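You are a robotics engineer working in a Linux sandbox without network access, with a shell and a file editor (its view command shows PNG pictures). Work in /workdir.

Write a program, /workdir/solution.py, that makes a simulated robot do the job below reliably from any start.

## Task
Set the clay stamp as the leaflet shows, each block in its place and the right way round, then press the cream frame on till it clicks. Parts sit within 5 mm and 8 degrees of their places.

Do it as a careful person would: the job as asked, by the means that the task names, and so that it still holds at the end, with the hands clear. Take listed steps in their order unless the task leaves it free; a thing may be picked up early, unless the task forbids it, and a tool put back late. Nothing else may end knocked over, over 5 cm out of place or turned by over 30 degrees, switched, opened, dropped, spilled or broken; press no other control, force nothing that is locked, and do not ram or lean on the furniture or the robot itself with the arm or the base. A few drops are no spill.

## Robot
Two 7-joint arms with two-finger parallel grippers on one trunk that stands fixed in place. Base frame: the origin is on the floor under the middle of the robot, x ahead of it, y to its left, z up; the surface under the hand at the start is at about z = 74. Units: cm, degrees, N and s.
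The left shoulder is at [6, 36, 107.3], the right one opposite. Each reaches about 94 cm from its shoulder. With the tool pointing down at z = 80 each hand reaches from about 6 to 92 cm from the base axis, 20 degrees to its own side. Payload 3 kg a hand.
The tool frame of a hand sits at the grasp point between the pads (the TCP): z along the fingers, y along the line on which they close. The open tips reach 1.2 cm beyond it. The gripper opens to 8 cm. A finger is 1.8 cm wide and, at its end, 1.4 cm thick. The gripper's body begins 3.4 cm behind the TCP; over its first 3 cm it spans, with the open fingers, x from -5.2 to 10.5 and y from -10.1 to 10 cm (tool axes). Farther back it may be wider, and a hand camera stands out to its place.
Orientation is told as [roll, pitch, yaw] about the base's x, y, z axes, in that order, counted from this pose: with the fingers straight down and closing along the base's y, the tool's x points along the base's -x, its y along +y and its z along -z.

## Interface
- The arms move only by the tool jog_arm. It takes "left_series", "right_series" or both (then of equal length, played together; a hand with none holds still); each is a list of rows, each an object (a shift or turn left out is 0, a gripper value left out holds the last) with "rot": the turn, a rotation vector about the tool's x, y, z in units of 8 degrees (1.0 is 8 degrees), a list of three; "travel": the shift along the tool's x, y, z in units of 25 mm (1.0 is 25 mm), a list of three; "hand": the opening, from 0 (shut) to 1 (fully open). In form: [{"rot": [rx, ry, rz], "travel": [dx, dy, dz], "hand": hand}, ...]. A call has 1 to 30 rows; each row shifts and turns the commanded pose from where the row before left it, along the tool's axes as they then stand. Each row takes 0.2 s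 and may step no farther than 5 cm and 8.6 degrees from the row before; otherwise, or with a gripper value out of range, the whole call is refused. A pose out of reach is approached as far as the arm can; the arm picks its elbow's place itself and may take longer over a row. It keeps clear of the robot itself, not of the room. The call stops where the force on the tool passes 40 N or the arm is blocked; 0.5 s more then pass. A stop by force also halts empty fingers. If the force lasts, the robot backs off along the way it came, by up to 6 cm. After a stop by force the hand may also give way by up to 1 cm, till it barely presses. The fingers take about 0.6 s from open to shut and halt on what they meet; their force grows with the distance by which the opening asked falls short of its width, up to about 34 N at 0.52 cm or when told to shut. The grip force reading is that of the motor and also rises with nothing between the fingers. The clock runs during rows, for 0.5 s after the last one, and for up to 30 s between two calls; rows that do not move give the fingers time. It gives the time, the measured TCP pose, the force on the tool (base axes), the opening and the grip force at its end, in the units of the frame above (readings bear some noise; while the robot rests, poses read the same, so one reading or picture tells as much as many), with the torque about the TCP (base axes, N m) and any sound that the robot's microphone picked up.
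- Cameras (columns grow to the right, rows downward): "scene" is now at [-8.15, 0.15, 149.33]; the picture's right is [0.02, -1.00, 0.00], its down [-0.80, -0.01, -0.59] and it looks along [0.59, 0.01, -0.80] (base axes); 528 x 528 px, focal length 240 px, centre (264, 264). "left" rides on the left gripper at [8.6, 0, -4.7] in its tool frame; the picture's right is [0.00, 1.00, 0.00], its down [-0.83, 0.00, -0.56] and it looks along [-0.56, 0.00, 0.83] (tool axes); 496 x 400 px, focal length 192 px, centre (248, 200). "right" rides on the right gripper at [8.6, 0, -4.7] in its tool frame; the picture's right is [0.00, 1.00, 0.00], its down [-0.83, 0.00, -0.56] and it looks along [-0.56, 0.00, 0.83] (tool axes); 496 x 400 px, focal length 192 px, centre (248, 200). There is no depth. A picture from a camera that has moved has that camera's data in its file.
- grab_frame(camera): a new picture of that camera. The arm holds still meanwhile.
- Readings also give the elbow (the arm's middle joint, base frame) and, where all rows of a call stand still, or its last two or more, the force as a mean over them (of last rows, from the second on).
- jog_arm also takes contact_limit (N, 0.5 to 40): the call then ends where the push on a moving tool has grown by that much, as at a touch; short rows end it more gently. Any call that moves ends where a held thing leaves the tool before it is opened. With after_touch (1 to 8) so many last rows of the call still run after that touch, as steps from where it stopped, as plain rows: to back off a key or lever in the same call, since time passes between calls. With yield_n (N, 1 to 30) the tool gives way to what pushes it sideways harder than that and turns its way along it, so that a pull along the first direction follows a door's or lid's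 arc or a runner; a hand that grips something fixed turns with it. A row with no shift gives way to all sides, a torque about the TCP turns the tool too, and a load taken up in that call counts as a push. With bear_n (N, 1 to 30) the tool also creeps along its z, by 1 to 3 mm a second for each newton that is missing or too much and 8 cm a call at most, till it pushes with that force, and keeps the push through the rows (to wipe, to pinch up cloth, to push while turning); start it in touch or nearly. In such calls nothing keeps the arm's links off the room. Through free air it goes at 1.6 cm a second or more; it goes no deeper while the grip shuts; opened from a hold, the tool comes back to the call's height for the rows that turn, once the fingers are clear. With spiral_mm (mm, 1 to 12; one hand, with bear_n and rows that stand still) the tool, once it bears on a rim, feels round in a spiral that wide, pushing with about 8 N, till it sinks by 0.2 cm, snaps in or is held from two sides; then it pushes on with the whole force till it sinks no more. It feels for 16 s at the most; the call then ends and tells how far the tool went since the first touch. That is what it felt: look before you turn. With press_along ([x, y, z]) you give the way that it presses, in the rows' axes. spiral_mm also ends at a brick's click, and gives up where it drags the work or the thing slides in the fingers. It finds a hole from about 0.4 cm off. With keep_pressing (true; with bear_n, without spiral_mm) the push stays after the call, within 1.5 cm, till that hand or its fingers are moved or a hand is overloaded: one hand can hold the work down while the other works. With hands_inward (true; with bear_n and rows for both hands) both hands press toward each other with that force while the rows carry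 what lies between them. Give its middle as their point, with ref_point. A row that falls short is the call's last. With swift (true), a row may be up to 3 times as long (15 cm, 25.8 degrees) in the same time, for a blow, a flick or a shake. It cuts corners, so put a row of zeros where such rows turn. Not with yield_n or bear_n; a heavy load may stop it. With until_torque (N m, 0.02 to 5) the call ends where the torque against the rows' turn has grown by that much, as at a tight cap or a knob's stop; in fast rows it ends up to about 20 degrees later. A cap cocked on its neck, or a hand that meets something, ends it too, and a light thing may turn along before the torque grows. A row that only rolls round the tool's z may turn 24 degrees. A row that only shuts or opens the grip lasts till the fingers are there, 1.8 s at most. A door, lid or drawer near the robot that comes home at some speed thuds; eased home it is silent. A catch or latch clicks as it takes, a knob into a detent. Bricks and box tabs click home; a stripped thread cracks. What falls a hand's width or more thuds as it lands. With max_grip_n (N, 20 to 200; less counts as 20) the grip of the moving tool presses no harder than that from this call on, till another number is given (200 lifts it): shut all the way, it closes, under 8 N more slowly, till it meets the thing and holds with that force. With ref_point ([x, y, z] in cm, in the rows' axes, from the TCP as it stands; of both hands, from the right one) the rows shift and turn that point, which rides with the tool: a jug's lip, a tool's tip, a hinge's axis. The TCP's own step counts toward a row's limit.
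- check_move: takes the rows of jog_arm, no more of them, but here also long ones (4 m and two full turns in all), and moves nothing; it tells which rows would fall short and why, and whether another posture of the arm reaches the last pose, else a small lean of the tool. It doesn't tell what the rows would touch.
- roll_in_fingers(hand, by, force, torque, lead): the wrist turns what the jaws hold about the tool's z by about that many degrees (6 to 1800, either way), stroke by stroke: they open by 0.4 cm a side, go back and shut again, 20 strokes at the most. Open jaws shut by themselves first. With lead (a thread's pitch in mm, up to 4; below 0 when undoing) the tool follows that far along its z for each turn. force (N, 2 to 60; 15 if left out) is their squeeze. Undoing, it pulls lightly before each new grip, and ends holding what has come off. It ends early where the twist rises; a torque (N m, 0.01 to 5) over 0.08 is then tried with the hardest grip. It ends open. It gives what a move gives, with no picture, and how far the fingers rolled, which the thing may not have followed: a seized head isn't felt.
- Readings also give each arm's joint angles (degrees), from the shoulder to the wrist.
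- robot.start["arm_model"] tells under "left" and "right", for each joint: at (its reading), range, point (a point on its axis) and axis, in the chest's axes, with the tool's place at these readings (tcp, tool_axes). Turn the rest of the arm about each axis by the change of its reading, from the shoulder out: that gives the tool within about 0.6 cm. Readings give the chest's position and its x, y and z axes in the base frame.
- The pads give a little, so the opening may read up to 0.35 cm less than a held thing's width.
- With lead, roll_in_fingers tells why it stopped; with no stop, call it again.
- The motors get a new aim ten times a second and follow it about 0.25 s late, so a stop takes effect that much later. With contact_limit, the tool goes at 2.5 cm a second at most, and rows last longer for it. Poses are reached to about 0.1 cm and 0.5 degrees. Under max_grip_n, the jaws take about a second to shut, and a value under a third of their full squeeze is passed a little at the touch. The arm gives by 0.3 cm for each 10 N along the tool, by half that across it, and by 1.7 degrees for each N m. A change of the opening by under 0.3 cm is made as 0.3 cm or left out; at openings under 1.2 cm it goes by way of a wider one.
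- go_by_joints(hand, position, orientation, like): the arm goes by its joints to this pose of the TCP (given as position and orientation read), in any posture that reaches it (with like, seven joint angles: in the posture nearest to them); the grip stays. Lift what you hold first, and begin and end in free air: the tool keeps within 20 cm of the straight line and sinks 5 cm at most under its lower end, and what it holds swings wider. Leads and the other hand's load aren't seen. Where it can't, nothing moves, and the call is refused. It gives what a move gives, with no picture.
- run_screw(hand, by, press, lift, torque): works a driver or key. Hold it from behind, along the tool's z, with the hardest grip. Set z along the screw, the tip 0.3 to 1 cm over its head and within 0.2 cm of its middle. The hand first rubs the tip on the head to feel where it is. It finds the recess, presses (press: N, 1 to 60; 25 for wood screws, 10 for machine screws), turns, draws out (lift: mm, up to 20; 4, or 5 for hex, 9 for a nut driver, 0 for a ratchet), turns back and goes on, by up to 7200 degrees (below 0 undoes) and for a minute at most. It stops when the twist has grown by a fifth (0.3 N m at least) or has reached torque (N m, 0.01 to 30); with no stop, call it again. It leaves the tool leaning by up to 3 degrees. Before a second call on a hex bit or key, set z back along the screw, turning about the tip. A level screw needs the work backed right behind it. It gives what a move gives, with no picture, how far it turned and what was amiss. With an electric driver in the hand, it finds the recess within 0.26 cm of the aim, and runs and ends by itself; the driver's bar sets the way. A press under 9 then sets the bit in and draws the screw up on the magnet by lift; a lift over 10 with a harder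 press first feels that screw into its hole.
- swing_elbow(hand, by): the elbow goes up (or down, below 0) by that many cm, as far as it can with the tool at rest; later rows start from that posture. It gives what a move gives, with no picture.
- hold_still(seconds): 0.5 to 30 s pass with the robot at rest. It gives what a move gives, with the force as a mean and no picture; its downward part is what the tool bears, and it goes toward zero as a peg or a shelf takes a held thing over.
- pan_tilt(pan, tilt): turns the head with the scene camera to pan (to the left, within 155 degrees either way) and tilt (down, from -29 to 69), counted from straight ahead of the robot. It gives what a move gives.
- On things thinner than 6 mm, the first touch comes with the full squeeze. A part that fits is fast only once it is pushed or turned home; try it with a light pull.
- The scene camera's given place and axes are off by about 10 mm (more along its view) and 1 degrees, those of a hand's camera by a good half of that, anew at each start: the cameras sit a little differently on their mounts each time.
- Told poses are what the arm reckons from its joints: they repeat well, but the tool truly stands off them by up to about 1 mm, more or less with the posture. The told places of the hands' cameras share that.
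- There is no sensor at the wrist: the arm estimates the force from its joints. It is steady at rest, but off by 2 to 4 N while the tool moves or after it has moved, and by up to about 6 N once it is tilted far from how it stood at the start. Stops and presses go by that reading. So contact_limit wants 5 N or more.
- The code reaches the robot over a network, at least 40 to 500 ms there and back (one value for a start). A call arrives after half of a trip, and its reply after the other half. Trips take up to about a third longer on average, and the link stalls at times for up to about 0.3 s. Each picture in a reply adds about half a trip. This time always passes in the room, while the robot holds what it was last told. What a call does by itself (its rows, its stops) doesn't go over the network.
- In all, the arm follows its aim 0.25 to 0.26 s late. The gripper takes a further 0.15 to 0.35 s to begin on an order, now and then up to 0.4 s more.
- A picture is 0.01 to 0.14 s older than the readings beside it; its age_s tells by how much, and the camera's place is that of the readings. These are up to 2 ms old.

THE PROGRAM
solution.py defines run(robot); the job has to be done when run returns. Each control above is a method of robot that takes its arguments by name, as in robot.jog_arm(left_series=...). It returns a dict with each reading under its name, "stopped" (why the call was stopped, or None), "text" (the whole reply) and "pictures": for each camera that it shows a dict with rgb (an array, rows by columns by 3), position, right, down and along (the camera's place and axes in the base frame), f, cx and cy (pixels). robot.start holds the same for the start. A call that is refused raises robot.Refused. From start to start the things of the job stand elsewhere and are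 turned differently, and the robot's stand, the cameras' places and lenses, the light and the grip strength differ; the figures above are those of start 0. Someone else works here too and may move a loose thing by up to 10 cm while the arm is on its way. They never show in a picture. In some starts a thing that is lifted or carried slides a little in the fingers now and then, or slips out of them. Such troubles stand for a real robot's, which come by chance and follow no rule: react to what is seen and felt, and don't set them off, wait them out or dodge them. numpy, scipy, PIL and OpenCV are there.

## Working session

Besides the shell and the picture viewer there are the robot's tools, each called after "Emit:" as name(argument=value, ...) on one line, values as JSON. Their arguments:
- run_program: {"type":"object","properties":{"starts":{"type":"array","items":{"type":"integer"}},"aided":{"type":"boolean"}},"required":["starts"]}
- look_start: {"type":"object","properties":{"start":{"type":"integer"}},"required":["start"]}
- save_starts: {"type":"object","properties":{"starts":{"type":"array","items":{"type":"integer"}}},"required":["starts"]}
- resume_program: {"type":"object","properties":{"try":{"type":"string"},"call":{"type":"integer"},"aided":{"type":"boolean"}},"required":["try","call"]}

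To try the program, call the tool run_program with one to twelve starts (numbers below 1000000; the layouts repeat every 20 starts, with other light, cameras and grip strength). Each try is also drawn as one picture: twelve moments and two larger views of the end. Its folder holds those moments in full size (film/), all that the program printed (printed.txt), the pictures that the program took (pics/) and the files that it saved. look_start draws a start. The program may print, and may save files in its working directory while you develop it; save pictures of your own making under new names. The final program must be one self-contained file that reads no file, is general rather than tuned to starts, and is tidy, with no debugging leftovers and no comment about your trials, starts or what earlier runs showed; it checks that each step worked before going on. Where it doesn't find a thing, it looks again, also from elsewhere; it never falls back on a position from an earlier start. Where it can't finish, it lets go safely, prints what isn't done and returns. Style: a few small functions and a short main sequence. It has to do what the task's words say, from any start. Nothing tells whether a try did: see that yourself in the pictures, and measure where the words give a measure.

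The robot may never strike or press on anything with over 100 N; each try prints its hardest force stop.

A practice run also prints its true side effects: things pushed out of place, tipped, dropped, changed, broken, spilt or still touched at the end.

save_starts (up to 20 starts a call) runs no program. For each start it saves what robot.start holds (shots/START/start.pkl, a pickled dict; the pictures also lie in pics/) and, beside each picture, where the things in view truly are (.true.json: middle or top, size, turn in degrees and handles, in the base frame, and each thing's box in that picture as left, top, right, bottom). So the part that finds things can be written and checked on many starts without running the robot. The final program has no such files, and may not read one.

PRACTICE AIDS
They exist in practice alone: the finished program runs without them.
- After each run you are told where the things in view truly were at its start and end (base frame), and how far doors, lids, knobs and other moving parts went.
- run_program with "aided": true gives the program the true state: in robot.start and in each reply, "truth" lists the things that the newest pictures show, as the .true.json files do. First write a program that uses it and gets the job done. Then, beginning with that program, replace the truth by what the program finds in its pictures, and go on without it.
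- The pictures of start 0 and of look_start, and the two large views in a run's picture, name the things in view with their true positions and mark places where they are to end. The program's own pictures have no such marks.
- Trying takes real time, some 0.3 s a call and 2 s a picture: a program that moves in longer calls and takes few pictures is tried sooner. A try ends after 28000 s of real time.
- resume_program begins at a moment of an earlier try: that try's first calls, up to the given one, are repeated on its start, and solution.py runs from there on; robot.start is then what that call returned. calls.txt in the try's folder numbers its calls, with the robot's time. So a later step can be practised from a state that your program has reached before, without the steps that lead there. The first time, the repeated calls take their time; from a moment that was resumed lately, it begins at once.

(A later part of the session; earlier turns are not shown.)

Emit:
run_program(starts=[0,1,2,3,4,5,6,7,8,9], aided=true)

```text
start 0: the program ran to its end; ended at 55 s after 35 calls; force stops 0; side effects: none; picture: runs/005_start0/film.png
truly, at the start (base frame, cm): steel stamp bed middle [50.1, -12.9, 75.6], turned -161.0 degrees; star block middle [61.3, 2.9, 75.6], turned -64.0 degrees; letter block middle [74.5, -45.2, 75.6], turned -86.0 degrees; letter block middle [67.9, 0.1, 75.6], turned -34.0 degrees; letter block middle [69.7, -40.0, 75.6], turned 155.0 degrees; letter block middle [84.3, 10.0, 75.6], turned 55.0 degrees; letter block middle [68.1, -24.9, 75.6], turned -99.0 degrees; letter block middle [57.3, -1.2, 75.6], turned -79.0 degrees; letter block middle [75.4, -24.3, 75.6], turned 175.0 degrees; letter block middle [66.7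, 25.9, 75.6], turned 10.0 degrees; star block middle [50.9, -28.1, 75.6], turned 94.0 degrees; keeper frame middle [77.6, -6.4, 75.8], turned 80.0 degrees
truly, at the end (base frame, cm): steel stamp bed middle [50.1, -12.9, 75.6], turned -161.0 degrees; star block middle [61.3, 2.9, 75.6], turned -64.0 degrees; letter block middle [74.5, -45.2, 75.6], turned -86.0 degrees; letter block middle [67.9, 0.1, 75.6], turned -34.0 degrees; letter block middle [69.7, -40.0, 75.6], turned 155.0 degrees; letter block middle [84.3, 10.0, 75.6], turned 55.0 degrees; letter block middle [68.1, -24.9, 75.6], turned -99.0 degrees; letter block middle [57.3, -1.2, 75.6], turned -79.0 degrees; letter block middle [75.4, -24.3, 75.6], turned 175.0 degrees; letter block middle [66.7, 25.9, 75.6], turned 10.0 degrees; star block middle [50.9, -28.1, 75.6], turned 94.0 degrees; keeper frame middle [77.6, -6.4, 75.8], turned 80.0 degrees
left [ 40.  42. 100.] 0 err [0.08 0.06 0.02] [ 0.2  0.  -0. ] [-0.4, -31.6, -10.4, 160.3, -6.7, 51.1, -5.1] None 1.8
right [ 40. -42. 100.] 0 err [-0.02 -0.06  0.09] [-0.2 -0.1 -0.1] [-6.3, -31.0, -4.1, 160.4, -2.5, 50.5, -8.3] None 3.1
left [ 50.  22. 103.] 0 err [ 0.    0.13 -0.01] [ 0.  -0.1  0. ] [12.0, 2.2, 2.9, 119.5, 6.1, 82.5, 12.8] None 6.9
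left [ 66.  20. 102.] 0 err [-0.01  0.03 -0.08] [-0.2  0.   0. ] [12.2, 20.8, 2.4, 96.0, 1.5, 73.0, 13.9] None 9.1
left [58. 12. 98.] 0 err [-0.15  0.11 -0.02] [ 0.3  0.1 -0. ] [20.2, 6.9, 5.1, 126.8, -7.5, 37.4, 30.7] None 11.0
left [ 53.9 -11.6  87. ] 19 err [-0.12  0.04 -0.07] [ 0.  -0.1 -0. ] [37.0, 36.0, 8.8, 97.7, -7.2, 46.8, 68.1] None 13.6
left [ 51.1 -15.7  82. ] -71 err [0.04 0.12 0.04] [-0.1  0.2 -0.1] [28.7, 45.8, 23.5, 93.1, -23.6, 46.2, -8.4] None 16.8
left [ 46.3 -14.2  87. ] -161 err [ 0.08 -0.08 -0.1 ] [ 0.  -0.1  0.4] [12.8, 40.2, 42.8, 104.3, -35.0, 49.6, -88.9] None 19.8
left [ 49.1 -10.1  82. ] 109 err [-0.04 -0.07  0.03] [ 0.1  0.2 -0.2] [0.5, 51.1, 51.3, 105.3, -52.0, 50.4, -173.2] None 23.6
left [ 40.  42. 100.] 0 err [-0.11  0.01  0.07] [ 0.2  0.1 -0.2] [-55.2, -42.3, 46.2, 158.2, 34.6, 59.3, -36.8] None 31.1
right [ 50. -22. 103.] 0 err [ 0.07 -0.17  0.04] [-0.2 -0.1 -0.2] [4.9, 2.1, 10.0, 119.7, 6.1, 82.4, 12.7] None 33.6
right [ 66. -20. 102.] 0 err [-0.   -0.07 -0.03] [ 0.  -0.1 -0.2] [6.4, 20.9, 9.0, 96.3, -0.7, 72.6, 15.1] None 35.9
right [ 58. -12.  98.] 0 err [ 0.07 -0.07 -0.02] [ 0.2 -0.1  0.3] [14.0, 6.8, 11.6, 127.1, -9.6, 37.6, 32.9] None 37.2
right [ 51.1 -15.7  82. ] -71 err [-0.02 -0.01 -0.01] [-0.2  0.2  0.1] [19.5, 18.4, 4.2, 138.3, -2.9, 23.2, 97.3] None 40.0
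right [ 53.9 -11.6  87. ] 19 err [-0.02 -0.08 -0.08] [0.1 0.1 0.1] [6.2, 17.7, 20.2, 129.8, -11.0, 34.2, 15.7] None 43.1
right [ 49.1 -10.1  82. ] 109 err [ 0.02 -0.05 -0.05] [ 0.2  0.1 -0. ] [-6.2, 24.0, 33.8, 135.1, -29.7, 27.6, -56.9] None 46.2
right [ 46.3 -14.2  87. ] -161 err [ 0.04  0.07 -0.07] [-0.1  0.2 -0.3] [-39.8, 16.5, 64.5, 144.3, -29.4, 31.7, -149.9] None 49.2
right [ 40. -42. 100.] 0 err [-0.03 -0.02 -0.02] [-0.3 -0.3 -0. ] [-65.6, -51.6, 55.2, 157.1, 45.0, 66.6, -45.4] None 54.8

start 1: the program ran to its end; ended at 50 s after 32 calls; force stops 0; side effects: none; picture: runs/005_start1/film.png
truly, at the start (base frame, cm): steel stamp bed middle [61.7, -4.9, 75.6], turned -126.0 degrees; star block middle [71.6, 12.3, 75.6], turned 40.0 degrees; letter block middle [68.5, -27.1, 75.6], turned -135.0 degrees; letter block middle [57.1, 14.7, 75.6], turned -123.0 degrees; letter block middle [71.6, -38.0, 75.6], turned 0.0 degrees; letter block middle [87.5, 11.8, 75.6], turned 23.0 degrees; letter block middle [63.0, -25.0, 75.6], turned -101.0 degrees; letter block middle [57.1, 8.9, 75.6], turned -88.0 degrees; letter block middle [68.6, -19.4, 75.6], turned 77.0 degrees; letter block middle [71.8, 28.8, 75.6], turned -117.0 degrees; star block middle [50.9, -29.9, 75.6], turned 106.0 degrees; keeper frame middle [77.5, -8.8, 75.8], turned -95.0 degrees; frame rest middle [77.5, -8.8, 74.6], turned -95.0 degrees; stamp leaflet middle [96.7, -17.4, 87.3], turned -101.0 degrees
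truly, at the end (base frame, cm): steel stamp bed middle [61.7, -4.9, 75.6], turned -126.0 degrees; star block middle [71.6, 12.3, 75.6], turned 40.0 degrees; letter block middle [68.5, -27.1, 75.6], turned -135.0 degrees; letter block middle [57.1, 14.7, 75.6], turned -123.0 degrees; letter block middle [71.6, -38.0, 75.6], turned 0.0 degrees; letter block middle [87.5, 11.8, 75.6], turned 23.0 degrees; letter block middle [63.0, -25.0, 75.6], turned -101.0 degrees; letter block middle [57.1, 8.9, 75.6], turned -88.0 degrees; letter block middle [68.6, -19.4, 75.6], turned 77.0 degrees; letter block middle [71.8, 28.8, 75.6], turned -117.0 degrees; star block middle [50.9, -29.9, 75.6], turned 106.0 degrees; keeper frame middle [77.5, -8.8, 75.8], turned -95.0 degrees
left [ 40.  42. 100.] 0 err [ 0.05 -0.01  0.  ] [ 0.2 -0.1  0.1] [-4.3, -31.3, -6.1, 160.4, -3.8, 50.8, -7.3] None 1.6
right [ 40. -42. 100.] 0 err [0.05 0.04 0.  ] [-0.2 -0.2 -0. ] [-3.6, -31.5, -6.8, 160.5, -4.3, 50.6, -6.7] None 3.8
left [ 50.  22. 103.] 0 err [0.01 0.   0.03] [-0.2 -0.2  0.2] [7.3, 2.3, 7.8, 119.4, 5.9, 82.4, 13.0] None 7.1
left [ 66.  20. 102.] 0 err [0.01 0.   0.04] [ 0.   0.3 -0.1] [8.2, 21.1, 6.9, 95.9, 0.2, 73.1, 14.9] None 8.7
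left [58. 12. 98.] 0 err [-0.02  0.02  0.03] [-0.  0.  0.] [16.0, 7.0, 9.5, 126.9, -8.8, 37.5, 32.0] None 10.2
left [64.1 -1.7 87. ] 54 err [-0.05  0.   -0.01] [ 0.1 -0.1 -0.2] [29.1, 38.6, 4.6, 92.9, -4.0, 48.6, 89.5] None 12.8
left [64.1 -6.7 82. ] -36 err [-0.    0.02  0.02] [-0.1  0.1 -0.1] [21.2, 50.7, 19.4, 82.4, -19.6, 50.4, 10.7] None 16.1
left [59.3 -8.1 87. ] -126 err [0.06 0.03 0.05] [-0.3  0.2  0. ] [8.6, 46.3, 38.1, 91.3, -33.7, 54.1, -67.7] None 19.3
left [59.3 -3.1 82. ] 144 err [ 0.01 -0.04  0.04] [ 0.2  0.2 -0. ] [-5.8, 53.9, 49.3, 97.9, -50.5, 52.8, -151.4] None 22.5
left [ 40.  42. 100.] 0 err [-0.03  0.02  0.15] [ 0.3 -0.1 -0.1] [-50.4, -39.6, 41.6, 158.9, 30.8, 56.9, -33.9] None 29.0
right [ 50. -22. 103.] 0 err [ 0.07 -0.06 -0.05] [-0.2  0.1  0.2] [8.0, 2.2, 6.9, 119.4, 6.3, 82.7, 13.0] None 31.6
right [ 66. -20. 102.] 0 err [ 0.05  0.03 -0.06] [-0.   0.2  0.1] [8.9, 20.9, 6.1, 96.0, 0.4, 73.1, 14.8] None 33.9
right [ 58. -12.  98.] 0 err [-0.11 -0.07 -0.02] [-0.   0.  -0.1] [16.7, 7.0, 8.8, 126.8, -8.7, 37.6, 31.7] None 36.1
right [64.1 -6.7 82. ] -36 err [-0.05 -0.03 -0.14] [-0.2  0.  -0.1] [22.4, 37.3, 4.6, 103.8, -4.3, 38.9, 65.3] None 38.9
right [64.1 -1.7 87. ] 54 err [-0.04 -0.08 -0.16] [ 0.1  0.1 -0.1] [11.5, 37.9, 21.9, 97.2, -18.1, 48.4, -12.7] None 42.1
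right [59.3 -3.1 82. ] 144 err [ 0.05 -0.07 -0.12] [ 0.   0.1 -0.3] [-2.2, 41.2, 35.8, 108.0, -35.0, 42.3, -90.6] None 45.4
right [ 40. -42. 100.] 0 err [ 0.01  0.   -0.14] [-0.2  0.2  0.1] [-34.5, -34.0, 25.5, 159.6, 17.6, 53.2, -23.6] None 50.0

start 2: the program ran to its end; ended at 50 s after 34 calls; force stops 0; side effects: none; picture: runs/005_start2/film.png
truly, at the start (base frame, cm): steel stamp bed middle [40.9, 5.3, 75.6], turned 60.0 degrees; star block middle [52.9, 30.4, 75.6], turned -90.0 degrees; letter block middle [47.0, -32.4, 75.6], turned -94.0 degrees; letter block middle [43.9, 21.6, 75.6], turned 100.0 degrees; letter block middle [78.7, -26.4, 75.6], turned 92.0 degrees; letter block middle [45.6, 29.7, 75.6], turned -47.0 degrees; letter block middle [41.4, -10.2, 75.6], turned -131.0 degrees; letter block middle [66.7, 13.7, 75.6], turned -70.0 degrees; letter block middle [62.0, -28.4, 75.6], turned 157.0 degrees; letter block middle [53.6, 37.9, 75.6], turned -55.0 degrees; star block middle [41.9, -30.9, 75.6], turned 168.0 degrees; keeper frame middle [71.3, -3.8, 75.7], turned 98.0 degrees; frame rest middle [68.0, -1.0, 74.6], turned -90.0 degrees
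truly, at the end (base frame, cm): steel stamp bed middle [40.9, 5.3, 75.6], turned 60.0 degrees; star block middle [52.9, 30.4, 75.6], turned -90.0 degrees; letter block middle [47.0, -32.4, 75.6], turned -94.0 degrees; letter block middle [43.9, 21.6, 75.6], turned 100.0 degrees; letter block middle [78.7, -26.4, 75.6], turned 92.0 degrees; letter block middle [45.6, 29.7, 75.6], turned -47.0 degrees; letter block middle [41.4, -10.2, 75.6], turned -131.0 degrees; letter block middle [66.7, 13.7, 75.6], turned -70.0 degrees; letter block middle [62.0, -28.4, 75.6], turned 157.0 degrees; letter block middle [53.6, 37.9, 75.6], turned -55.0 degrees; star block middle [41.9, -30.9, 75.6], turned 168.0 degrees; keeper frame middle [71.3, -3.8, 75.7], turned 98.0 degrees; spacer tube middle [51.5, -80.8, 81.5], turned -90.0 degrees
left [ 40.  42. 100.] 0 err [ 0.07 -0.01 -0.04] [0.1 0.  0.1] [-8.4, -31.1, -1.8, 160.3, -1.0, 50.9, -9.4] None 1.0
right [ 40. -42. 100.] 0 err [0.13 0.03 0.04] [-0.3  0.  -0.1] [12.3, -33.6, -23.6, 160.1, -15.9, 52.4, 2.1] None 3.4
left [ 50.  22. 103.] 0 err [-0.03  0.   -0.08] [-0.4 -0.1 -0.1] [2.6, 2.5, 12.7, 119.1, 5.5, 82.7, 13.6] None 6.5
left [ 66.  20. 102.] 0 err [-0.03  0.    0.02] [-0.2  0.2 -0.1] [4.4, 21.4, 11.4, 95.8, -1.7, 73.1, 16.1] None 8.0
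left [58. 12. 98.] 0 err [ 0.08  0.   -0.05] [-0.2  0.  -0.2] [11.6, 6.9, 14.0, 127.0, -10.1, 37.8, 33.2] None 9.3
left [42.9  8.8 87. ] 60 err [-0.06  0.02  0.04] [-0.2 -0.1 -0.2] [20.7, 6.8, 15.2, 145.5, -3.9, 28.2, 99.4] None 11.9
left [43.5  3.8 82. ] -30 err [0.   0.03 0.  ] [-0.2  0.1  0.2] [14.0, 20.5, 24.1, 137.5, -20.2, 25.1, 24.9] None 15.1
left [38.9  1.8 87. ] -120 err [ 0.08 -0.02  0.04] [0.3 0.  0.3] [-6.9, 14.0, 50.5, 141.8, -21.1, 31.2, -59.2] None 18.2
left [38.3  6.8 82. ] 150 err [-0.02 -0.08  0.01] [-0.2 -0.1  0.3] [-22.6, 25.4, 56.6, 145.9, -48.5, 28.2, -134.0] None 21.4
left [ 40.  42. 100.] 0 err [-0.03  0.04 -0.06] [ 0.3 -0.1  0. ] [-142.3, 44.9, 131.3, 158.0, -37.0, 61.0, 18.8] None 27.5
right [ 50. -22. 103.] 0 err [0.   0.02 0.01] [ 0.1  0.2 -0.2] [27.2, 2.6, -12.4, 119.1, 6.8, 82.9, 12.3] None 29.3
right [ 66. -20. 102.] 0 err [ 0.07 -0.04  0.04] [-0.1  0.1 -0.1] [27.3, 21.4, -15.2, 96.1, 8.1, 73.2, 9.6] None 30.8
right [ 58. -12.  98.] 0 err [ 0.06 -0.03  0.09] [ 0.1 -0.  -0.1] [38.2, 7.0, -12.8, 127.1, -4.7, 37.2, 29.1] None 32.2
right [43.5  3.8 82. ] -30 err [ 0.06 -0.01  0.08] [0.1 0.1 0.1] [51.7, 24.5, -4.6, 127.5, 4.3, 28.2, 73.9] None 34.3
right [42.9  8.8 87. ] 60 err [ 0.06 -0.01  0.01] [ 0.1 -0.2 -0.2] [37.6, 22.6, 12.9, 121.2, -8.3, 36.8, -4.0] None 37.4
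right [38.3  6.8 82. ] 150 err [-0.03  0.07 -0.02] [ 0.   0.  -0.4] [24.8, 26.0, 26.3, 129.0, -23.4, 29.4, -81.1] None 40.5
right [38.9  1.8 87. ] -120 err [-0.07  0.02  0.  ] [ 0.   0.3 -0. ] [-4.3, 19.6, 51.0, 136.4, -27.7, 33.9, -171.5] None 43.7
right [ 40. -42. 100.] 0 err [ 0.05 -0.01  0.08] [-0.1 -0.2  0.3] [-51.3, -40.5, 42.6, 158.9, 31.6, 57.5, -34.4] None 50.4

start 3: the program ran to its end; ended at 53 s after 32 calls; force stops 0; side effects: none; picture: runs/005_start3/film.png
truly, at the start (base frame, cm): steel stamp bed middle [60.7, -5.7, 75.6], turned -161.0 degrees; star block middle [68.3, 15.3, 75.6], turned 33.0 degrees; letter block middle [66.6, -33.7, 75.6], turned -3.0 degrees; letter block middle [60.0, 13.7, 75.6], turned 58.0 degrees; letter block middle [77.8, -32.1, 75.6], turned -90.0 degrees; letter block middle [82.4, 26.9, 75.6], turned 49.0 degrees; letter block middle [71.2, -16.8, 75.6], turned -77.0 degrees; letter block middle [76.5, 11.6, 75.6], turned 95.0 degrees; letter block middle [72.3, -27.3, 75.6], turned 176.0 degrees; letter block middle [66.6, 30.6, 75.6], turned -100.0 degrees; star block middle [53.6, -26.6, 75.6], turned -113.0 degrees; keeper frame middle [77.7, -3.3, 75.8], turned -91.0 degrees
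truly, at the end (base frame, cm): steel stamp bed middle [60.7, -5.7, 75.6], turned -161.0 degrees; star block middle [68.3, 15.3, 75.6], turned 33.0 degrees; letter block middle [66.6, -33.7, 75.6], turned -3.0 degrees; letter block middle [60.0, 13.7, 75.6], turned 58.0 degrees; letter block middle [77.8, -32.1, 75.6], turned -90.0 degrees; letter block middle [82.4, 26.9, 75.6], turned 49.0 degrees; letter block middle [71.2, -16.8, 75.6], turned -77.0 degrees; letter block middle [76.5, 11.6, 75.6], turned 95.0 degrees; letter block middle [72.3, -27.3, 75.6], turned 176.0 degrees; letter block middle [66.6, 30.6, 75.6], turned -100.0 degrees; star block middle [53.6, -26.6, 75.6], turned -113.0 degrees; keeper frame middle [77.7, -3.3, 75.8], turned -91.0 degrees
left [ 40.  42. 100.] 0 err [ 0.01 -0.01 -0.01] [0.3 0.  0.2] [-2.5, -31.3, -8.0, 160.3, -5.0, 50.9, -6.4] None 1.6
right [ 40. -42. 100.] 0 err [ 0.02  0.   -0.03] [-0.1 -0.1 -0. ] [-2.1, -31.4, -8.3, 160.3, -5.5, 50.9, -5.8] None 3.6
left [ 50.  22. 103.] 0 err [0.   0.09 0.01] [0.  0.1 0. ] [9.2, 2.4, 5.7, 119.3, 6.2, 82.7, 12.9] None 7.9
left [ 66.  20. 102.] 0 err [ 0.06  0.11 -0.05] [-0.   0.3  0.1] [9.8, 21.0, 5.0, 95.9, 0.8, 73.2, 14.3] None 9.6
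left [58. 12. 98.] 0 err [-0.09  0.05  0.05] [-0.1  0.1  0.1] [17.8, 7.1, 7.7, 126.8, -8.6, 37.6, 31.7] None 11.9
left [64.5 -4.4 87. ] 19 err [-0.1  -0.02  0.02] [-0.2  0.1 -0.1] [28.4, 42.2, 7.7, 86.7, -6.7, 51.8, 57.4] None 14.0
left [61.7 -8.5 82. ] -71 err [0.03 0.06 0.02] [ 0.  -0.  -0.1] [20.7, 49.9, 22.5, 85.1, -22.7, 49.5, -20.1] None 18.1
left [56.9 -7.  87. ] -161 err [ 0.06 -0.07 -0.02] [-0.2  0.2  0.2] [5.0, 43.0, 40.8, 98.6, -34.8, 51.5, -100.7] None 21.4
left [ 40.  42. 100.] 0 err [ 0.04  0.05 -0.04] [ 0.  -0.  -0.4] [-35.1, -34.2, 26.1, 159.8, 18.1, 52.9, -23.8] None 26.6
right [ 50. -22. 103.] 0 err [ 0.05 -0.11 -0.05] [-0.1 -0.   0.1] [9.8, 2.2, 5.1, 119.4, 6.2, 82.6, 12.9] None 29.2
right [ 66. -20. 102.] 0 err [-0.01 -0.11  0.04] [ 0.1 -0.  -0.1] [10.4, 20.8, 4.4, 96.2, 0.9, 72.7, 14.2] None 31.0
right [ 58. -12.  98.] 0 err [-0.11 -0.09  0.06] [-0.2  0.  -0.1] [18.2, 7.0, 7.1, 126.9, -8.0, 37.3, 31.2] None 33.5
right [61.7 -8.5 82. ] -71 err [-0.07  0.12  0.05] [ 0.1 -0.  -0.1] [26.9, 33.6, -0.7, 110.8, 0.8, 35.7, 96.6] None 36.6
right [64.5 -4.4 87. ] 19 err [-0.02 -0.13 -0.02] [ 0.2  0.1 -0. ] [14.0, 35.4, 16.0, 100.1, -13.0, 46.4, 17.2] None 39.9
right [59.7 -2.9 82. ] 109 err [0.14 0.01 0.07] [ 0.2 -0.1 -0.3] [2.5, 39.8, 30.5, 107.6, -29.9, 40.5, -58.9] None 43.2
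right [56.9 -7.  87. ] -161 err [ 0.11  0.11 -0.02] [-0.  -0.1 -0. ] [-20.6, 36.6, 52.2, 116.9, -40.4, 46.5, -143.2] None 46.7
right [ 40. -42. 100.] 0 err [-0.07 -0.03 -0.02] [ 0.1 -0.2  0.2] [-53.0, -41.4, 44.2, 158.5, 32.9, 58.2, -35.3] None 52.7

start 4: the program ran to its end; ended at 44 s after 30 calls; force stops 0; side effects: none; picture: runs/005_start4/film.png
truly, at the start (base frame, cm): steel stamp bed middle [40.1, 12.2, 75.6], turned -154.0 degrees; star block middle [63.3, 31.9, 75.6], turned 131.0 degrees; letter block middle [53.3, -9.7, 75.6], turned -147.0 degrees; letter block middle [44.9, 32.6, 75.6], turned 99.0 degrees; letter block middle [75.2, -10.1, 75.6], turned -55.0 degrees; letter block middle [53.4, 36.7, 75.6], turned -55.0 degrees; letter block middle [73.3, 2.2, 75.6], turned -132.0 degrees; letter block middle [52.2, 25.5, 75.6], turned -176.0 degrees; letter block middle [63.0, -15.7, 75.6], turned 162.0 degrees; letter block middle [47.9, 37.4, 75.6], turned 136.0 degrees; star block middle [67.9, -21.2, 75.6], turned 87.0 degrees; keeper frame middle [67.0, 15.8, 75.8], turned -92.0 degrees; frame rest middle [67.0, 15.8, 74.6], turned -92.0 degrees; stamp leaflet middle [93.0, 9.8, 87.3], turned -97.0 degrees
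truly, at the end (base frame, cm): steel stamp bed middle [40.1, 12.2, 75.6], turned -154.0 degrees; star block middle [63.3, 31.9, 75.6], turned 131.0 degrees; letter block middle [53.3, -9.7, 75.6], turned -147.0 degrees; letter block middle [44.9, 32.6, 75.6], turned 99.0 degrees; letter block middle [75.2, -10.1, 75.6], turned -55.0 degrees; letter block middle [53.4, 36.7, 75.6], turned -55.0 degrees; letter block middle [73.3, 2.2, 75.6], turned -132.0 degrees; letter block middle [52.2, 25.5, 75.6], turned -176.0 degrees; letter block middle [63.0, -15.7, 75.6], turned 162.0 degrees; letter block middle [47.9, 37.4, 75.6], turned 136.0 degrees; star block middle [67.9, -21.2, 75.6], turned 87.0 degrees; keeper frame middle [67.0, 15.8, 75.8], turned -92.0 degrees; spacer tube middle [56.5, -70.8, 81.5], turned -90.0 degrees; spacer tube middle [66.5, -70.8, 81.5], turned -90.0 degrees
left [ 40.  42. 100.] 0 err [0.03 0.06 0.04] [-0.  -0.1  0. ] [-7.4, -31.2, -2.9, 160.4, -1.9, 50.6, -8.7] None 1.2
right [ 40. -42. 100.] 0 err [0.02 0.05 0.03] [-0.2 -0.1 -0.1] [27.6, -38.6, -39.0, 159.1, -28.0, 56.0, 11.7] None 3.7
left [ 50.  22. 103.] 0 err [ 0.06 -0.01 -0.01] [-0.2  0.  -0.3] [3.8, 2.4, 11.4, 119.3, 5.8, 82.6, 13.5] None 6.7
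left [ 66.  20. 102.] 0 err [-0.02  0.06 -0.  ] [-0.3 -0.1 -0.2] [5.4, 21.1, 10.3, 96.1, -1.4, 72.7, 16.0] None 8.4
left [58. 12. 98.] 0 err [ 0.03  0.05 -0.01] [ 0.1 -0.  -0.2] [12.6, 6.9, 12.9, 127.1, -9.5, 37.5, 32.6] None 9.6
left [43.7 14.  87. ] 26 err [-0.02  0.02  0.04] [ 0.3 -0.2 -0.2] [15.6, 3.8, 14.3, 149.9, -2.1, 26.1, 58.0] None 11.2
left [41.4  9.5 82. ] -64 err [-0.02  0.06  0.09] [-0.   0.1  0.2] [11.2, 14.4, 22.6, 147.5, -16.3, 20.0, -15.7] None 14.2
left [36.5 10.4 87. ] -154 err [ 0.03 -0.05  0.05] [0.2 0.1 0.2] [-1.3, -1.9, 41.8, 156.7, 2.6, 24.9, -116.0] None 17.3
left [ 40.  42. 100.] 0 err [-0.04  0.1   0.01] [-0.1 -0.1 -0.2] [-41.7, -35.9, 32.9, 159.4, 23.1, 54.1, -27.9] None 21.9
right [ 50. -22. 103.] 0 err [-0.07 -0.13  0.01] [ 0.2 -0.  -0.2] [47.6, 2.9, -33.2, 119.2, 7.5, 82.8, 11.4] None 24.4
right [ 66. -20. 102.] 0 err [-0.03 -0.05 -0.02] [ 0.2 -0.2  0. ] [43.5, 24.4, -34.5, 95.8, 15.7, 74.3, 4.7] None 26.6
right [ 58. -12.  98.] 0 err [-0.06 -0.03  0.07] [-0.1 -0.1 -0.1] [59.3, 8.3, -34.2, 127.1, 0.7, 36.9, 25.1] None 28.8
right [43.7 14.  87. ] 26 err [-0.03 -0.11  0.06] [0.1 0.1 0.2] [67.9, 29.6, -15.8, 110.1, 11.5, 42.0, 19.7] None 31.0
right [38.8 14.9 82. ] 116 err [ 0.09 -0.05  0.05] [-0.1 -0.1 -0.3] [54.6, 31.5, 2.5, 114.7, -2.1, 33.9, -57.8] None 34.0
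right [36.5 10.4 87. ] -154 err [ 0.07 -0.01  0.01] [0.2 0.2 0.1] [35.6, 20.3, 20.7, 126.1, -12.2, 35.2, -140.8] None 37.8
right [ 40. -42. 100.] 0 err [-0.09 -0.05  0.06] [-0.3  0.2 -0.1] [-11.5, -30.6, 1.4, 160.0, 1.2, 50.8, -11.2] None 43.7

start 5: the program ran to its end; ended at 48 s after 30 calls; force stops 0; side effects: none; picture: runs/005_start5/film.png
truly, at the start (base frame, cm): steel stamp bed middle [57.5, -6.7, 75.6], turned 89.0 degrees; star block middle [64.0, 22.3, 75.6], turned -34.0 degrees; letter block middle [67.0, -36.0, 75.6], turned -137.0 degrees; letter block middle [60.4, 16.2, 75.6], turned -5.0 degrees; letter block middle [57.4, -29.7, 75.6], turned -87.0 degrees; letter block middle [76.0, 21.6, 75.6], turned 77.0 degrees; letter block middle [48.8, -12.5, 75.6], turned -87.0 degrees; letter block middle [49.5, 0.6, 75.6], turned 23.0 degrees; letter block middle [52.4, -22.3, 75.6], turned 149.0 degrees; letter block middle [47.7, 31.8, 75.6], turned -62.0 degrees; star block middle [47.1, -32.7, 75.6], turned -156.0 degrees; keeper frame middle [72.0, -6.2, 75.8], turned -82.0 degrees; frame rest middle [72.0, -6.2, 74.6], turned -82.0 degrees; bud vase middle [94.5, 34.0, 80.0], turned -90.0 degrees; small clay petal middle [62.8, 62.8, 77.5], turned -90.0 degrees; clay candle seat middle [69.7, 60.2, 76.1], turned -90.0 degrees
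truly, at the end (base frame, cm): steel stamp bed middle [57.5, -6.7, 75.6], turned 89.0 degrees; star block middle [64.0, 22.3, 75.6], turned -34.0 degrees; letter block middle [67.0, -36.0, 75.6], turned -137.0 degrees; letter block middle [60.4, 16.2, 75.6], turned -5.0 degrees; letter block middle [57.4, -29.7, 75.6], turned -87.0 degrees; letter block middle [76.0, 21.6, 75.6], turned 77.0 degrees; letter block middle [48.8, -12.5, 75.6], turned -87.0 degrees; letter block middle [49.5, 0.6, 75.6], turned 23.0 degrees; letter block middle [52.4, -22.3, 75.6], turned 149.0 degrees; letter block middle [47.7, 31.8, 75.6], turned -62.0 degrees; star block middle [47.1, -32.7, 75.6], turned -156.0 degrees; keeper frame middle [72.0, -6.2, 75.8], turned -82.0 degrees; small clay petal middle [62.8, 62.8, 77.5], turned -90.0 degrees
left [ 40.  42. 100.] 0 err [0.11 0.02 0.  ] [ 0.2 -0.2  0.1] [-3.4, -31.5, -7.1, 160.6, -4.5, 50.7, -6.7] None 1.8
right [ 40. -42. 100.] 0 err [ 0.02  0.07 -0.03] [-0.2 -0.1 -0.1] [0.2, -31.6, -10.7, 160.3, -6.9, 51.0, -4.8] None 3.7
left [ 50.  22. 103.] 0 err [0.04 0.13 0.04] [ 0.1  0.2 -0. ] [8.3, 2.4, 6.6, 119.4, 6.2, 82.7, 12.9] None 7.8
left [ 66.  20. 102.] 0 err [0.04 0.1  0.01] [-0.1  0.3  0. ] [9.1, 21.0, 5.8, 96.0, 0.5, 73.1, 14.6] None 9.5
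left [58. 12. 98.] 0 err [-0.04  0.12  0.03] [-0.1  0.   0. ] [16.9, 6.9, 8.5, 127.0, -8.8, 37.5, 31.9] None 11.8
left [60.5 -6.8 82. ] -1 err [0.02 0.02 0.07] [-0.2 -0.   0.3] [28.9, 44.3, 10.8, 92.1, -10.9, 44.8, 43.2] None 14.0
left [ 57.4 -10.7  87. ] -91 err [ 0.02 -0.07  0.01] [-0.1  0.1  0. ] [19.0, 42.9, 28.2, 91.4, -24.3, 51.8, -34.9] None 18.1
left [54.5 -6.6 82. ] 179 err [-0.05 -0.05  0.03] [-0.1  0.1 -0.2] [4.1, 46.5, 41.0, 103.0, -41.1, 46.4, -114.8] None 22.1
left [ 40.  42. 100.] 0 err [-0.02  0.01  0.05] [-0.1 -0.   0. ] [-39.0, -35.1, 30.3, 159.6, 21.0, 53.5, -26.3] None 27.6
right [ 50. -22. 103.] 0 err [ 0.03 -0.1  -0.04] [ 0.2 -0.2  0.1] [12.4, 2.2, 2.5, 119.5, 6.0, 82.5, 12.9] None 30.2
right [ 66. -20. 102.] 0 err [ 0.04 -0.01 -0.02] [ 0.   0.1 -0.1] [12.5, 20.8, 2.0, 96.1, 1.9, 72.9, 13.6] None 32.7
right [ 58. -12.  98.] 0 err [ 0.02 -0.02  0.06] [ 0.1  0.1 -0. ] [20.8, 6.9, 4.7, 127.0, -8.0, 37.5, 31.5] None 34.2
right [60.5 -6.8 82. ] -1 err [0.06 0.06 0.02] [ 0.3 -0.  -0.1] [22.5, 33.2, 5.9, 111.7, -6.0, 35.5, 33.2] None 36.0
right [57.6 -2.7 87. ] 89 err [-0.02  0.02 -0.08] [ 0.   0.  -0.1] [9.0, 29.3, 24.9, 112.7, -18.0, 41.7, -44.4] None 39.3
right [54.5 -6.6 82. ] 179 err [-0.01 -0.03 -0.03] [-0.2 -0.1 -0.2] [-7.8, 34.1, 38.0, 121.3, -35.8, 36.4, -123.9] None 42.6
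right [ 40. -42. 100.] 0 err [ 0.03 -0.02  0.07] [-0.2 -0.1 -0.1] [-36.6, -34.4, 27.7, 159.8, 19.5, 53.0, -25.2] None 48.3

start 6: the program ran to its end; ended at 56 s after 32 calls; force stops 0; side effects: none; picture: runs/005_start6/film.png
truly, at the start (base frame, cm): steel stamp bed middle [50.5, -8.9, 75.6], turned 72.0 degrees; star block middle [72.5, 7.7, 75.6], turned 54.0 degrees; letter block middle [47.5, -41.5, 75.6], turned -54.0 degrees; letter block middle [55.3, 13.0, 75.6], turned 32.0 degrees; letter block middle [68.6, -41.1, 75.6], turned -117.0 degrees; letter block middle [78.2, 11.8, 75.6], turned 122.0 degrees; letter block middle [61.2, -19.3, 75.6], turned -161.0 degrees; letter block middle [68.8, 2.7, 75.6], turned -101.0 degrees; letter block middle [68.3, -34.8, 75.6], turned -149.0 degrees; letter block middle [75.6, 26.6, 75.6], turned 178.0 degrees; star block middle [59.8, -34.6, 75.6], turned -137.0 degrees; keeper frame middle [74.4, -18.2, 75.8], turned -93.0 degrees; frame rest middle [73.2, -17.1, 74.6], turned -64.0 degrees
truly, at the end (base frame, cm): steel stamp bed middle [50.5, -8.9, 75.6], turned 72.0 degrees; star block middle [72.5, 7.7, 75.6], turned 54.0 degrees; letter block middle [47.5, -41.5, 75.6], turned -54.0 degrees; letter block middle [55.3, 13.0, 75.6], turned 32.0 degrees; letter block middle [68.6, -41.1, 75.6], turned -117.0 degrees; letter block middle [78.2, 11.8, 75.6], turned 122.0 degrees; letter block middle [61.2, -19.3, 75.6], turned -161.0 degrees; letter block middle [68.8, 2.7, 75.6], turned -101.0 degrees; letter block middle [68.3, -34.8, 75.6], turned -149.0 degrees; letter block middle [75.6, 26.6, 75.6], turned 178.0 degrees; star block middle [59.8, -34.6, 75.6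], turned -137.0 degrees; keeper frame middle [74.4, -18.2, 75.8], turned -93.0 degrees; clay candle seat middle [74.7, 55.2, 76.1], turned -90.0 degrees
left [ 40.  42. 100.] 0 err [ 0.01 -0.01 -0.07] [ 0.2 -0.1  0.1] [2.4, -31.9, -13.2, 160.2, -8.6, 51.2, -3.5] None 2.1
right [ 40. -42. 100.] 0 err [-0.02  0.03  0.  ] [-0.2 -0.2 -0. ] [-3.7, -31.3, -6.8, 160.4, -4.3, 50.7, -6.7] None 3.8
left [ 50.  22. 103.] 0 err [ 0.03  0.09 -0.04] [-0.1  0.  -0.1] [15.2, 2.3, -0.3, 119.3, 6.2, 82.7, 12.9] None 8.3
left [ 66.  20. 102.] 0 err [ 0.02  0.04 -0.06] [ 0.3  0.1 -0. ] [14.6, 20.8, -0.6, 96.1, 3.0, 72.9, 12.9] None 11.0
left [58. 12. 98.] 0 err [-0.06 -0.02  0.01] [0. 0. 0.] [23.3, 6.9, 2.1, 126.9, -7.4, 37.4, 31.0] None 13.8
left [51.7 -5.1 87. ] 72 err [-0.07 -0.08 -0.05] [-0.2 -0.3 -0.1] [41.4, 27.0, 0.5, 112.6, -0.6, 40.7, 114.4] None 17.2
left [53.4 -9.8 82. ] -18 err [-0.04 -0.01 -0.04] [-0.2 -0.   0.1] [29.6, 39.9, 15.8, 101.0, -15.7, 41.3, 35.6] None 20.8
left [ 49.3 -12.7  87. ] -108 err [ 0.09  0.02 -0.01] [-0.1  0.1  0.2] [17.6, 37.8, 34.3, 102.9, -27.9, 47.9, -42.7] None 24.4
left [47.6 -8.  82. ] 162 err [ 0.03 -0.05  0.  ] [0.1 0.2 0.1] [2.5, 43.8, 45.9, 111.9, -45.6, 44.3, -122.9] None 28.0
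left [ 40.  42. 100.] 0 err [-0.03  0.07  0.02] [-0.1 -0.2 -0. ] [-45.7, -37.7, 37.0, 159.2, 26.6, 55.3, -30.7] None 34.4
right [ 50. -22. 103.] 0 err [ 0.05  0.03 -0.06] [ 0.3 -0.2  0. ] [8.1, 2.3, 7.1, 119.3, 5.8, 82.6, 13.3] None 36.3
right [ 66. -20. 102.] 0 err [-0.06 -0.01 -0.04] [ 0.3  0.2 -0.2] [8.9, 21.3, 6.2, 95.6, 0.1, 73.3, 14.6] None 38.3
right [ 58. -12.  98.] 0 err [-0.05 -0.05  0.02] [-0.1  0.  -0.3] [16.6, 7.0, 8.8, 126.9, -8.7, 37.4, 31.5] None 40.9
right [53.4 -9.8 82. ] -18 err [-0.14 -0.05 -0.07] [ 0.2 -0.  -0.1] [20.5, 24.0, 7.7, 128.4, -7.0, 28.1, 51.6] None 42.9
right [51.7 -5.1 87. ] 72 err [ 0.01 -0.14 -0.03] [-0.1  0.  -0.1] [6.9, 20.8, 26.6, 126.4, -15.6, 36.0, -27.4] None 46.6
right [47.6 -8.  82. ] 162 err [0.06 0.06 0.03] [-0.1  0.3  0.2] [-7.9, 25.4, 38.1, 134.9, -34.1, 28.8, -103.8] None 50.9
right [ 40. -42. 100.] 0 err [-0.01 -0.06  0.  ] [ 0.1 -0.  -0. ] [-40.5, -35.6, 31.7, 159.5, 22.1, 54.0, -27.2] None 56.4

start 7: the program ran to its end; ended at 54 s after 32 calls; force stops 0; side effects: none; picture: runs/005_start7/film.png
truly, at the start (base frame, cm): steel stamp bed middle [60.4, -3.5, 75.6], turned -168.0 degrees; star block middle [73.0, 20.3, 75.6], turned 141.0 degrees; letter block middle [66.8, -40.8, 75.6], turned -33.0 degrees; letter block middle [72.5, 6.9, 75.6], turned 161.0 degrees; letter block middle [67.9, -29.7, 75.6], turned 59.0 degrees; letter block middle [79.5, 29.2, 75.6], turned 88.0 degrees; letter block middle [59.0, -20.3, 75.6], turned -118.0 degrees; letter block middle [64.2, 10.7, 75.6], turned -5.0 degrees; letter block middle [73.0, -15.1, 75.6], turned -151.0 degrees; letter block middle [55.4, 24.9, 75.6], turned -150.0 degrees; star block middle [47.8, -20.4, 75.6], turned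 -15.0 degrees; keeper frame middle [79.8, 4.6, 75.8], turned -97.0 degrees; frame rest middle [79.8, 4.6, 74.6], turned -97.0 degrees
truly, at the end (base frame, cm): steel stamp bed middle [60.4, -3.5, 75.6], turned -168.0 degrees; star block middle [73.0, 20.3, 75.6], turned 141.0 degrees; letter block middle [66.8, -40.8, 75.6], turned -33.0 degrees; letter block middle [72.5, 6.9, 75.6], turned 161.0 degrees; letter block middle [67.9, -29.7, 75.6], turned 59.0 degrees; letter block middle [59.0, -20.3, 75.6], turned -118.0 degrees; letter block middle [64.2, 10.7, 75.6], turned -5.0 degrees; letter block middle [73.0, -15.1, 75.6], turned -151.0 degrees; letter block middle [55.4, 24.9, 75.6], turned -150.0 degrees; star block middle [47.8, -20.4, 75.6], turned -15.0 degrees; keeper frame middle [79.8, 4.6, 75.8], turned -97.0 degrees
left [ 40.  42. 100.] 0 err [ 0.05 -0.04  0.05] [ 0.2 -0.2  0. ] [-2.5, -31.5, -7.9, 160.6, -5.0, 50.6, -6.2] None 1.6
right [ 40. -42. 100.] 0 err [ 0.05  0.04 -0.02] [ 0.  -0.2  0.1] [-3.4, -31.4, -7.0, 160.4, -4.6, 50.8, -6.4] None 3.7
left [ 50.  22. 103.] 0 err [-0.03  0.08 -0.  ] [-0.   0.  -0.2] [9.4, 2.3, 5.6, 119.4, 6.1, 82.6, 13.1] None 8.0
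left [ 66.  20. 102.] 0 err [ 0.02  0.06 -0.05] [ 0.3  0.1 -0. ] [9.8, 20.8, 5.0, 96.2, 1.1, 72.8, 14.2] None 10.6
left [58. 12. 98.] 0 err [-0.05 -0.01  0.01] [-0.  -0.1 -0.1] [17.9, 6.9, 7.6, 126.9, -8.6, 37.3, 31.9] None 13.0
left [64.3 -2.7 87. ] 12 err [-0.04  0.03 -0.08] [0.  0.  0.1] [26.5, 40.1, 8.4, 90.4, -7.0, 50.0, 49.4] None 15.7
left [61.  -6.4 82. ] -78 err [-0.04 -0.01  0.03] [-0.1  0.1 -0.3] [18.3, 47.1, 23.2, 90.5, -23.4, 47.2, -26.8] None 19.9
left [56.5 -4.3 87. ] -168 err [ 0.02 -0.01  0.01] [-0.1  0.2  0.1] [0.9, 40.4, 42.2, 103.7, -35.0, 49.5, -108.1] None 23.3
left [ 40.  42. 100.] 0 err [ 0.07 -0.05  0.06] [ 0.3 -0.3 -0.3] [-37.3, -34.9, 28.5, 159.9, 20.4, 53.2, -25.5] None 28.7
right [ 50. -22. 103.] 0 err [ 0.03 -0.03 -0.06] [0.  0.1 0.2] [8.4, 2.4, 6.6, 119.1, 6.1, 82.9, 13.2] None 30.6
right [ 66. -20. 102.] 0 err [-0.04 -0.03 -0.06] [ 0.1  0.1 -0. ] [9.2, 21.0, 5.8, 95.8, 0.4, 73.1, 14.6] None 32.4
right [ 58. -12.  98.] 0 err [-0.01 -0.04  0.08] [ 0.1 -0.1 -0.1] [17.1, 6.9, 8.4, 127.0, -9.0, 37.3, 32.0] None 34.0
right [61.  -6.4 82. ] -78 err [-0.11  0.04  0.05] [0.2 0.  0.2] [28.3, 34.0, -0.2, 110.0, 0.3, 36.1, 106.2] None 37.4
right [64.3 -2.7 87. ] 12 err [ 0.01 -0.08 -0.04] [ 0.2 -0.  -0.2] [15.3, 36.4, 16.4, 98.4, -13.4, 47.2, 25.6] None 40.8
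right [59.8 -0.6 82. ] 102 err [ 0.01 -0.    0.05] [ 0.2  0.3 -0.4] [4.1, 42.2, 31.7, 104.0, -31.8, 42.9, -49.4] None 44.2
right [56.5 -4.3 87. ] -168 err [-0.01 -0.   -0.09] [ 0.   0.2 -0.1] [-17.2, 37.8, 51.9, 115.1, -41.1, 47.3, -133.5] None 47.6
right [ 40. -42. 100.] 0 err [-0.03  0.   -0.06] [-0.1  0.1  0.1] [-53.3, -41.5, 44.4, 158.4, 32.9, 58.7, -35.6] None 53.6

start 8: the program ran to its end; ended at 51 s after 32 calls; force stops 0; side effects: none; picture: runs/005_start8/film.png
truly, at the start (base frame, cm): steel stamp bed middle [57.3, -8.9, 75.6], turned 11.0 degrees; star block middle [73.8, 13.9, 75.6], turned -77.0 degrees; letter block middle [61.3, -29.4, 75.6], turned -162.0 degrees; letter block middle [65.5, 28.2, 75.6], turned -27.0 degrees; letter block middle [72.0, -28.5, 75.6], turned -64.0 degrees; letter block middle [75.8, 23.6, 75.6], turned 81.0 degrees; letter block middle [65.7, -24.2, 75.6], turned -122.0 degrees; letter block middle [56.9, 11.8, 75.6], turned -174.0 degrees; letter block middle [59.4, -23.9, 75.6], turned -175.0 degrees; letter block middle [70.6, 35.6, 75.6], turned 163.0 degrees; star block middle [60.7, -18.7, 75.6], turned 72.0 degrees; keeper frame middle [81.3, -2.6, 75.8], turned -94.0 degrees; frame rest middle [81.3, -2.6, 74.6], turned -94.0 degrees
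truly, at the end (base frame, cm): steel stamp bed middle [57.3, -8.9, 75.6], turned 11.0 degrees; star block middle [73.8, 13.9, 75.6], turned -77.0 degrees; letter block middle [61.3, -29.4, 75.6], turned -162.0 degrees; letter block middle [65.5, 28.2, 75.6], turned -27.0 degrees; letter block middle [72.0, -28.5, 75.6], turned -64.0 degrees; letter block middle [75.8, 23.6, 75.6], turned 81.0 degrees; letter block middle [65.7, -24.2, 75.6], turned -122.0 degrees; letter block middle [56.9, 11.8, 75.6], turned -174.0 degrees; letter block middle [59.4, -23.9, 75.6], turned -175.0 degrees; letter block middle [70.6, 35.6, 75.6], turned 163.0 degrees; star block middle [60.7, -18.7, 75.6], turned 72.0 degrees; keeper frame middle [81.3, -2.6, 75.8], turned -94.0 degrees
left [ 40.  42. 100.] 0 err [ 0.07 -0.01  0.05] [ 0.3  0.  -0. ] [0.0, -31.6, -10.7, 160.4, -6.9, 51.0, -4.8] None 1.8
right [ 40. -42. 100.] 0 err [ 0.07 -0.05 -0.03] [-0.3  0.  -0. ] [1.3, -31.8, -12.1, 160.3, -7.8, 51.2, -4.2] None 4.1
left [ 50.  22. 103.] 0 err [ 0.    0.06 -0.01] [-0.3  0.  -0.1] [12.5, 2.5, 2.6, 119.1, 6.0, 82.8, 13.1] None 7.5
left [ 66.  20. 102.] 0 err [-0.01  0.03  0.02] [-0.2  0.3  0. ] [12.5, 21.1, 2.0, 95.7, 1.7, 73.2, 13.8] None 9.2
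left [58. 12. 98.] 0 err [0.06 0.06 0.07] [ 0.1  0.1 -0.3] [20.7, 6.8, 4.7, 127.1, -7.8, 37.3, 31.5] None 10.8
left [61.2 -8.1 87. ] 11 err [ 0.01  0.03 -0.01] [-0.2  0.  -0. ] [32.6, 41.4, 7.4, 88.1, -6.5, 51.0, 53.2] None 13.2
left [ 57.9 -11.8  82. ] -79 err [-0.01  0.11  0.01] [ 0.   0.  -0.1] [24.3, 48.8, 22.6, 87.2, -22.6, 48.5, -23.9] None 16.5
left [53.4 -9.7 87. ] -169 err [0.04 0.04 0.03] [-0.2 -0.   0.2] [7.9, 42.0, 41.2, 100.7, -34.6, 50.6, -104.6] None 19.9
left [ 40.  42. 100.] 0 err [0.08 0.05 0.07] [ 0.2 -0.2 -0.2] [-34.5, -33.9, 25.5, 159.9, 17.9, 52.6, -23.8] None 25.3
right [ 50. -22. 103.] 0 err [-0.   -0.13 -0.02] [-0.2 -0.2  0.2] [13.9, 2.2, 1.0, 119.5, 6.3, 82.4, 12.9] None 27.9
right [ 66. -20. 102.] 0 err [ 0.02 -0.04 -0.07] [-0.  -0.   0.1] [13.7, 20.7, 0.6, 96.2, 2.3, 72.8, 13.5] None 30.4
right [ 58. -12.  98.] 0 err [-0.02 -0.04 -0.11] [0.2 0.1 0.2] [22.3, 6.8, 3.3, 126.8, -7.9, 37.8, 31.6] None 31.9
right [ 57.9 -11.8  82. ] -79 err [-0.01  0.02 -0.1 ] [-0.1 -0.1 -0. ] [29.2, 27.2, -4.1, 122.3, 3.4, 30.5, 101.7] None 35.4
right [61.2 -8.1 87. ] 11 err [ 0.05 -0.01 -0.15] [-0.1 -0.1 -0.1] [14.7, 27.8, 12.6, 112.2, -8.9, 40.9, 21.5] None 38.7
right [56.7 -6.  82. ] 101 err [ 0.01 -0.04 -0.1 ] [ 0.   0.2 -0.3] [3.2, 33.0, 27.1, 117.3, -25.6, 35.6, -53.5] None 42.2
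right [53.4 -9.7 87. ] -169 err [ 0.06  0.08 -0.13] [-0.2  0.1 -0.1] [-21.4, 26.6, 49.6, 127.4, -32.9, 39.3, -139.4] None 45.6
right [ 40. -42. 100.] 0 err [ 0.   -0.03 -0.07] [-0.2 -0.1 -0.1] [-49.9, -39.8, 41.0, 158.8, 30.3, 57.2, -33.7] None 51.3

start 9: the program ran to its end; ended at 52 s after 32 calls; force stops 0; side effects: none; picture: runs/005_start9/film.png
truly, at the start (base frame, cm): steel stamp bed middle [59.0, 0.8, 75.6], turned 105.0 degrees; star block middle [67.2, 18.6, 75.6], turned -177.0 degrees; letter block middle [47.2, -28.0, 75.6], turned 97.0 degrees; letter block middle [53.2, 25.8, 75.6], turned -37.0 degrees; letter block middle [70.5, -28.1, 75.6], turned -116.0 degrees; letter block middle [55.9, 35.8, 75.6], turned -69.0 degrees; letter block middle [47.9, -5.6, 75.6], turned 42.0 degrees; letter block middle [58.5, 19.4, 75.6], turned -178.0 degrees; letter block middle [67.9, -17.6, 75.6], turned 45.0 degrees; letter block middle [72.5, 42.4, 75.6], turned 17.0 degrees; star block middle [59.8, -22.5, 75.6], turned 162.0 degrees; keeper frame middle [71.9, -0.1, 75.8], turned -92.0 degrees; frame rest middle [71.9, -0.1, 74.6], turned -92.0 degrees
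truly, at the end (base frame, cm): steel stamp bed middle [59.0, 0.8, 75.6], turned 105.0 degrees; star block middle [67.2, 18.6, 75.6], turned -177.0 degrees; letter block middle [47.2, -28.0, 75.6], turned 97.0 degrees; letter block middle [53.2, 25.8, 75.6], turned -37.0 degrees; letter block middle [70.5, -28.1, 75.6], turned -116.0 degrees; letter block middle [55.9, 35.8, 75.6], turned -69.0 degrees; letter block middle [47.9, -5.6, 75.6], turned 42.0 degrees; letter block middle [58.5, 19.4, 75.6], turned -178.0 degrees; letter block middle [67.9, -17.6, 75.6], turned 45.0 degrees; letter block middle [72.5, 42.4, 75.6], turned 17.0 degrees; star block middle [59.8, -22.5, 75.6], turned 162.0 degrees; keeper frame middle [71.9, -0.1, 75.8], turned -92.0 degrees
left [ 40.  42. 100.] 0 err [0.01 0.04 0.01] [0.3 0.  0. ] [-3.8, -31.1, -6.8, 160.3, -4.2, 50.8, -7.0] None 1.2
right [ 40. -42. 100.] 0 err [0.08 0.04 0.1 ] [-0.3 -0.1 -0. ] [9.5, -32.9, -20.7, 160.2, -13.7, 51.8, 0.5] None 3.7
left [ 50.  22. 103.] 0 err [ 0.02 -0.02  0.04] [ 0.1  0.1 -0.1] [7.9, 2.4, 7.2, 119.3, 6.2, 82.6, 13.1] None 7.1
left [ 66.  20. 102.] 0 err [-0.01  0.11 -0.  ] [-0.1  0.4 -0.1] [8.7, 21.2, 6.3, 95.6, 0.3, 73.4, 14.8] None 8.9
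left [58. 12. 98.] 0 err [0.02 0.01 0.02] [0. 0. 0.] [16.6, 6.9, 8.9, 127.0, -8.9, 37.4, 32.0] None 10.5
left [61.9  1.6 82. ] 15 err [-0.02  0.09 -0.02] [-0.2 -0.1 -0. ] [24.2, 38.5, 8.0, 102.2, -8.0, 39.9, 51.6] None 12.5
left [60.  -3.1 87. ] -75 err [0.07 0.07 0.06] [0.1 0.  0.3] [12.9, 37.8, 26.0, 99.3, -21.2, 47.9, -26.8] None 15.9
left [56.1  0.  82. ] -165 err [ 0.06 -0.11  0.02] [-0.2 -0.   0.1] [-2.1, 41.5, 39.3, 110.2, -38.4, 42.1, -105.3] None 19.3
left [ 40.  42. 100.] 0 err [-0.01  0.07 -0.09] [ 0.2 -0.3 -0.3] [-38.5, -35.2, 29.5, 159.6, 21.0, 53.6, -26.2] None 24.5
right [ 50. -22. 103.] 0 err [-0.03 -0.05 -0.07] [-0.   0.1  0.1] [23.7, 2.5, -8.9, 119.1, 6.7, 82.9, 12.6] None 27.1
right [ 66. -20. 102.] 0 err [0.1  0.   0.03] [0.1 0.1 0.1] [21.8, 20.9, -8.7, 96.2, 5.6, 73.0, 11.4] None 29.6
right [ 58. -12.  98.] 0 err [ 0.07  0.02 -0.02] [-0.2 -0.1  0.2] [31.6, 6.7, -6.1, 127.3, -5.9, 37.0, 30.1] None 31.3
right [60.  -3.1 87. ] -75 err [ 0.01 -0.03  0.  ] [0.1 0.  0.5] [42.7, 30.0, -12.0, 108.6, 8.9, 42.4, 101.1] None 34.5
right [61.9  1.6 82. ] 15 err [-0.   -0.01  0.09] [ 0.1 -0.  -0.3] [28.8, 40.9, 5.7, 97.5, -5.6, 41.8, 22.1] None 37.9
right [58.   4.7 87. ] 105 err [0.02 0.09 0.03] [-0.   0.2 -0. ] [16.5, 36.1, 24.1, 101.4, -19.6, 46.7, -54.8] None 41.4
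right [56.1  0.  82. ] -165 err [-0.05  0.01  0.05] [ 0.1 -0.  -0.2] [-0.6, 40.9, 37.8, 110.1, -37.0, 41.7, -136.0] None 44.8
right [ 40. -42. 100.] 0 err [-0.03 -0.02  0.13] [ 0.  -0.1  0. ] [-33.9, -33.5, 25.1, 159.9, 17.3, 52.3, -23.4] None 51.5
```

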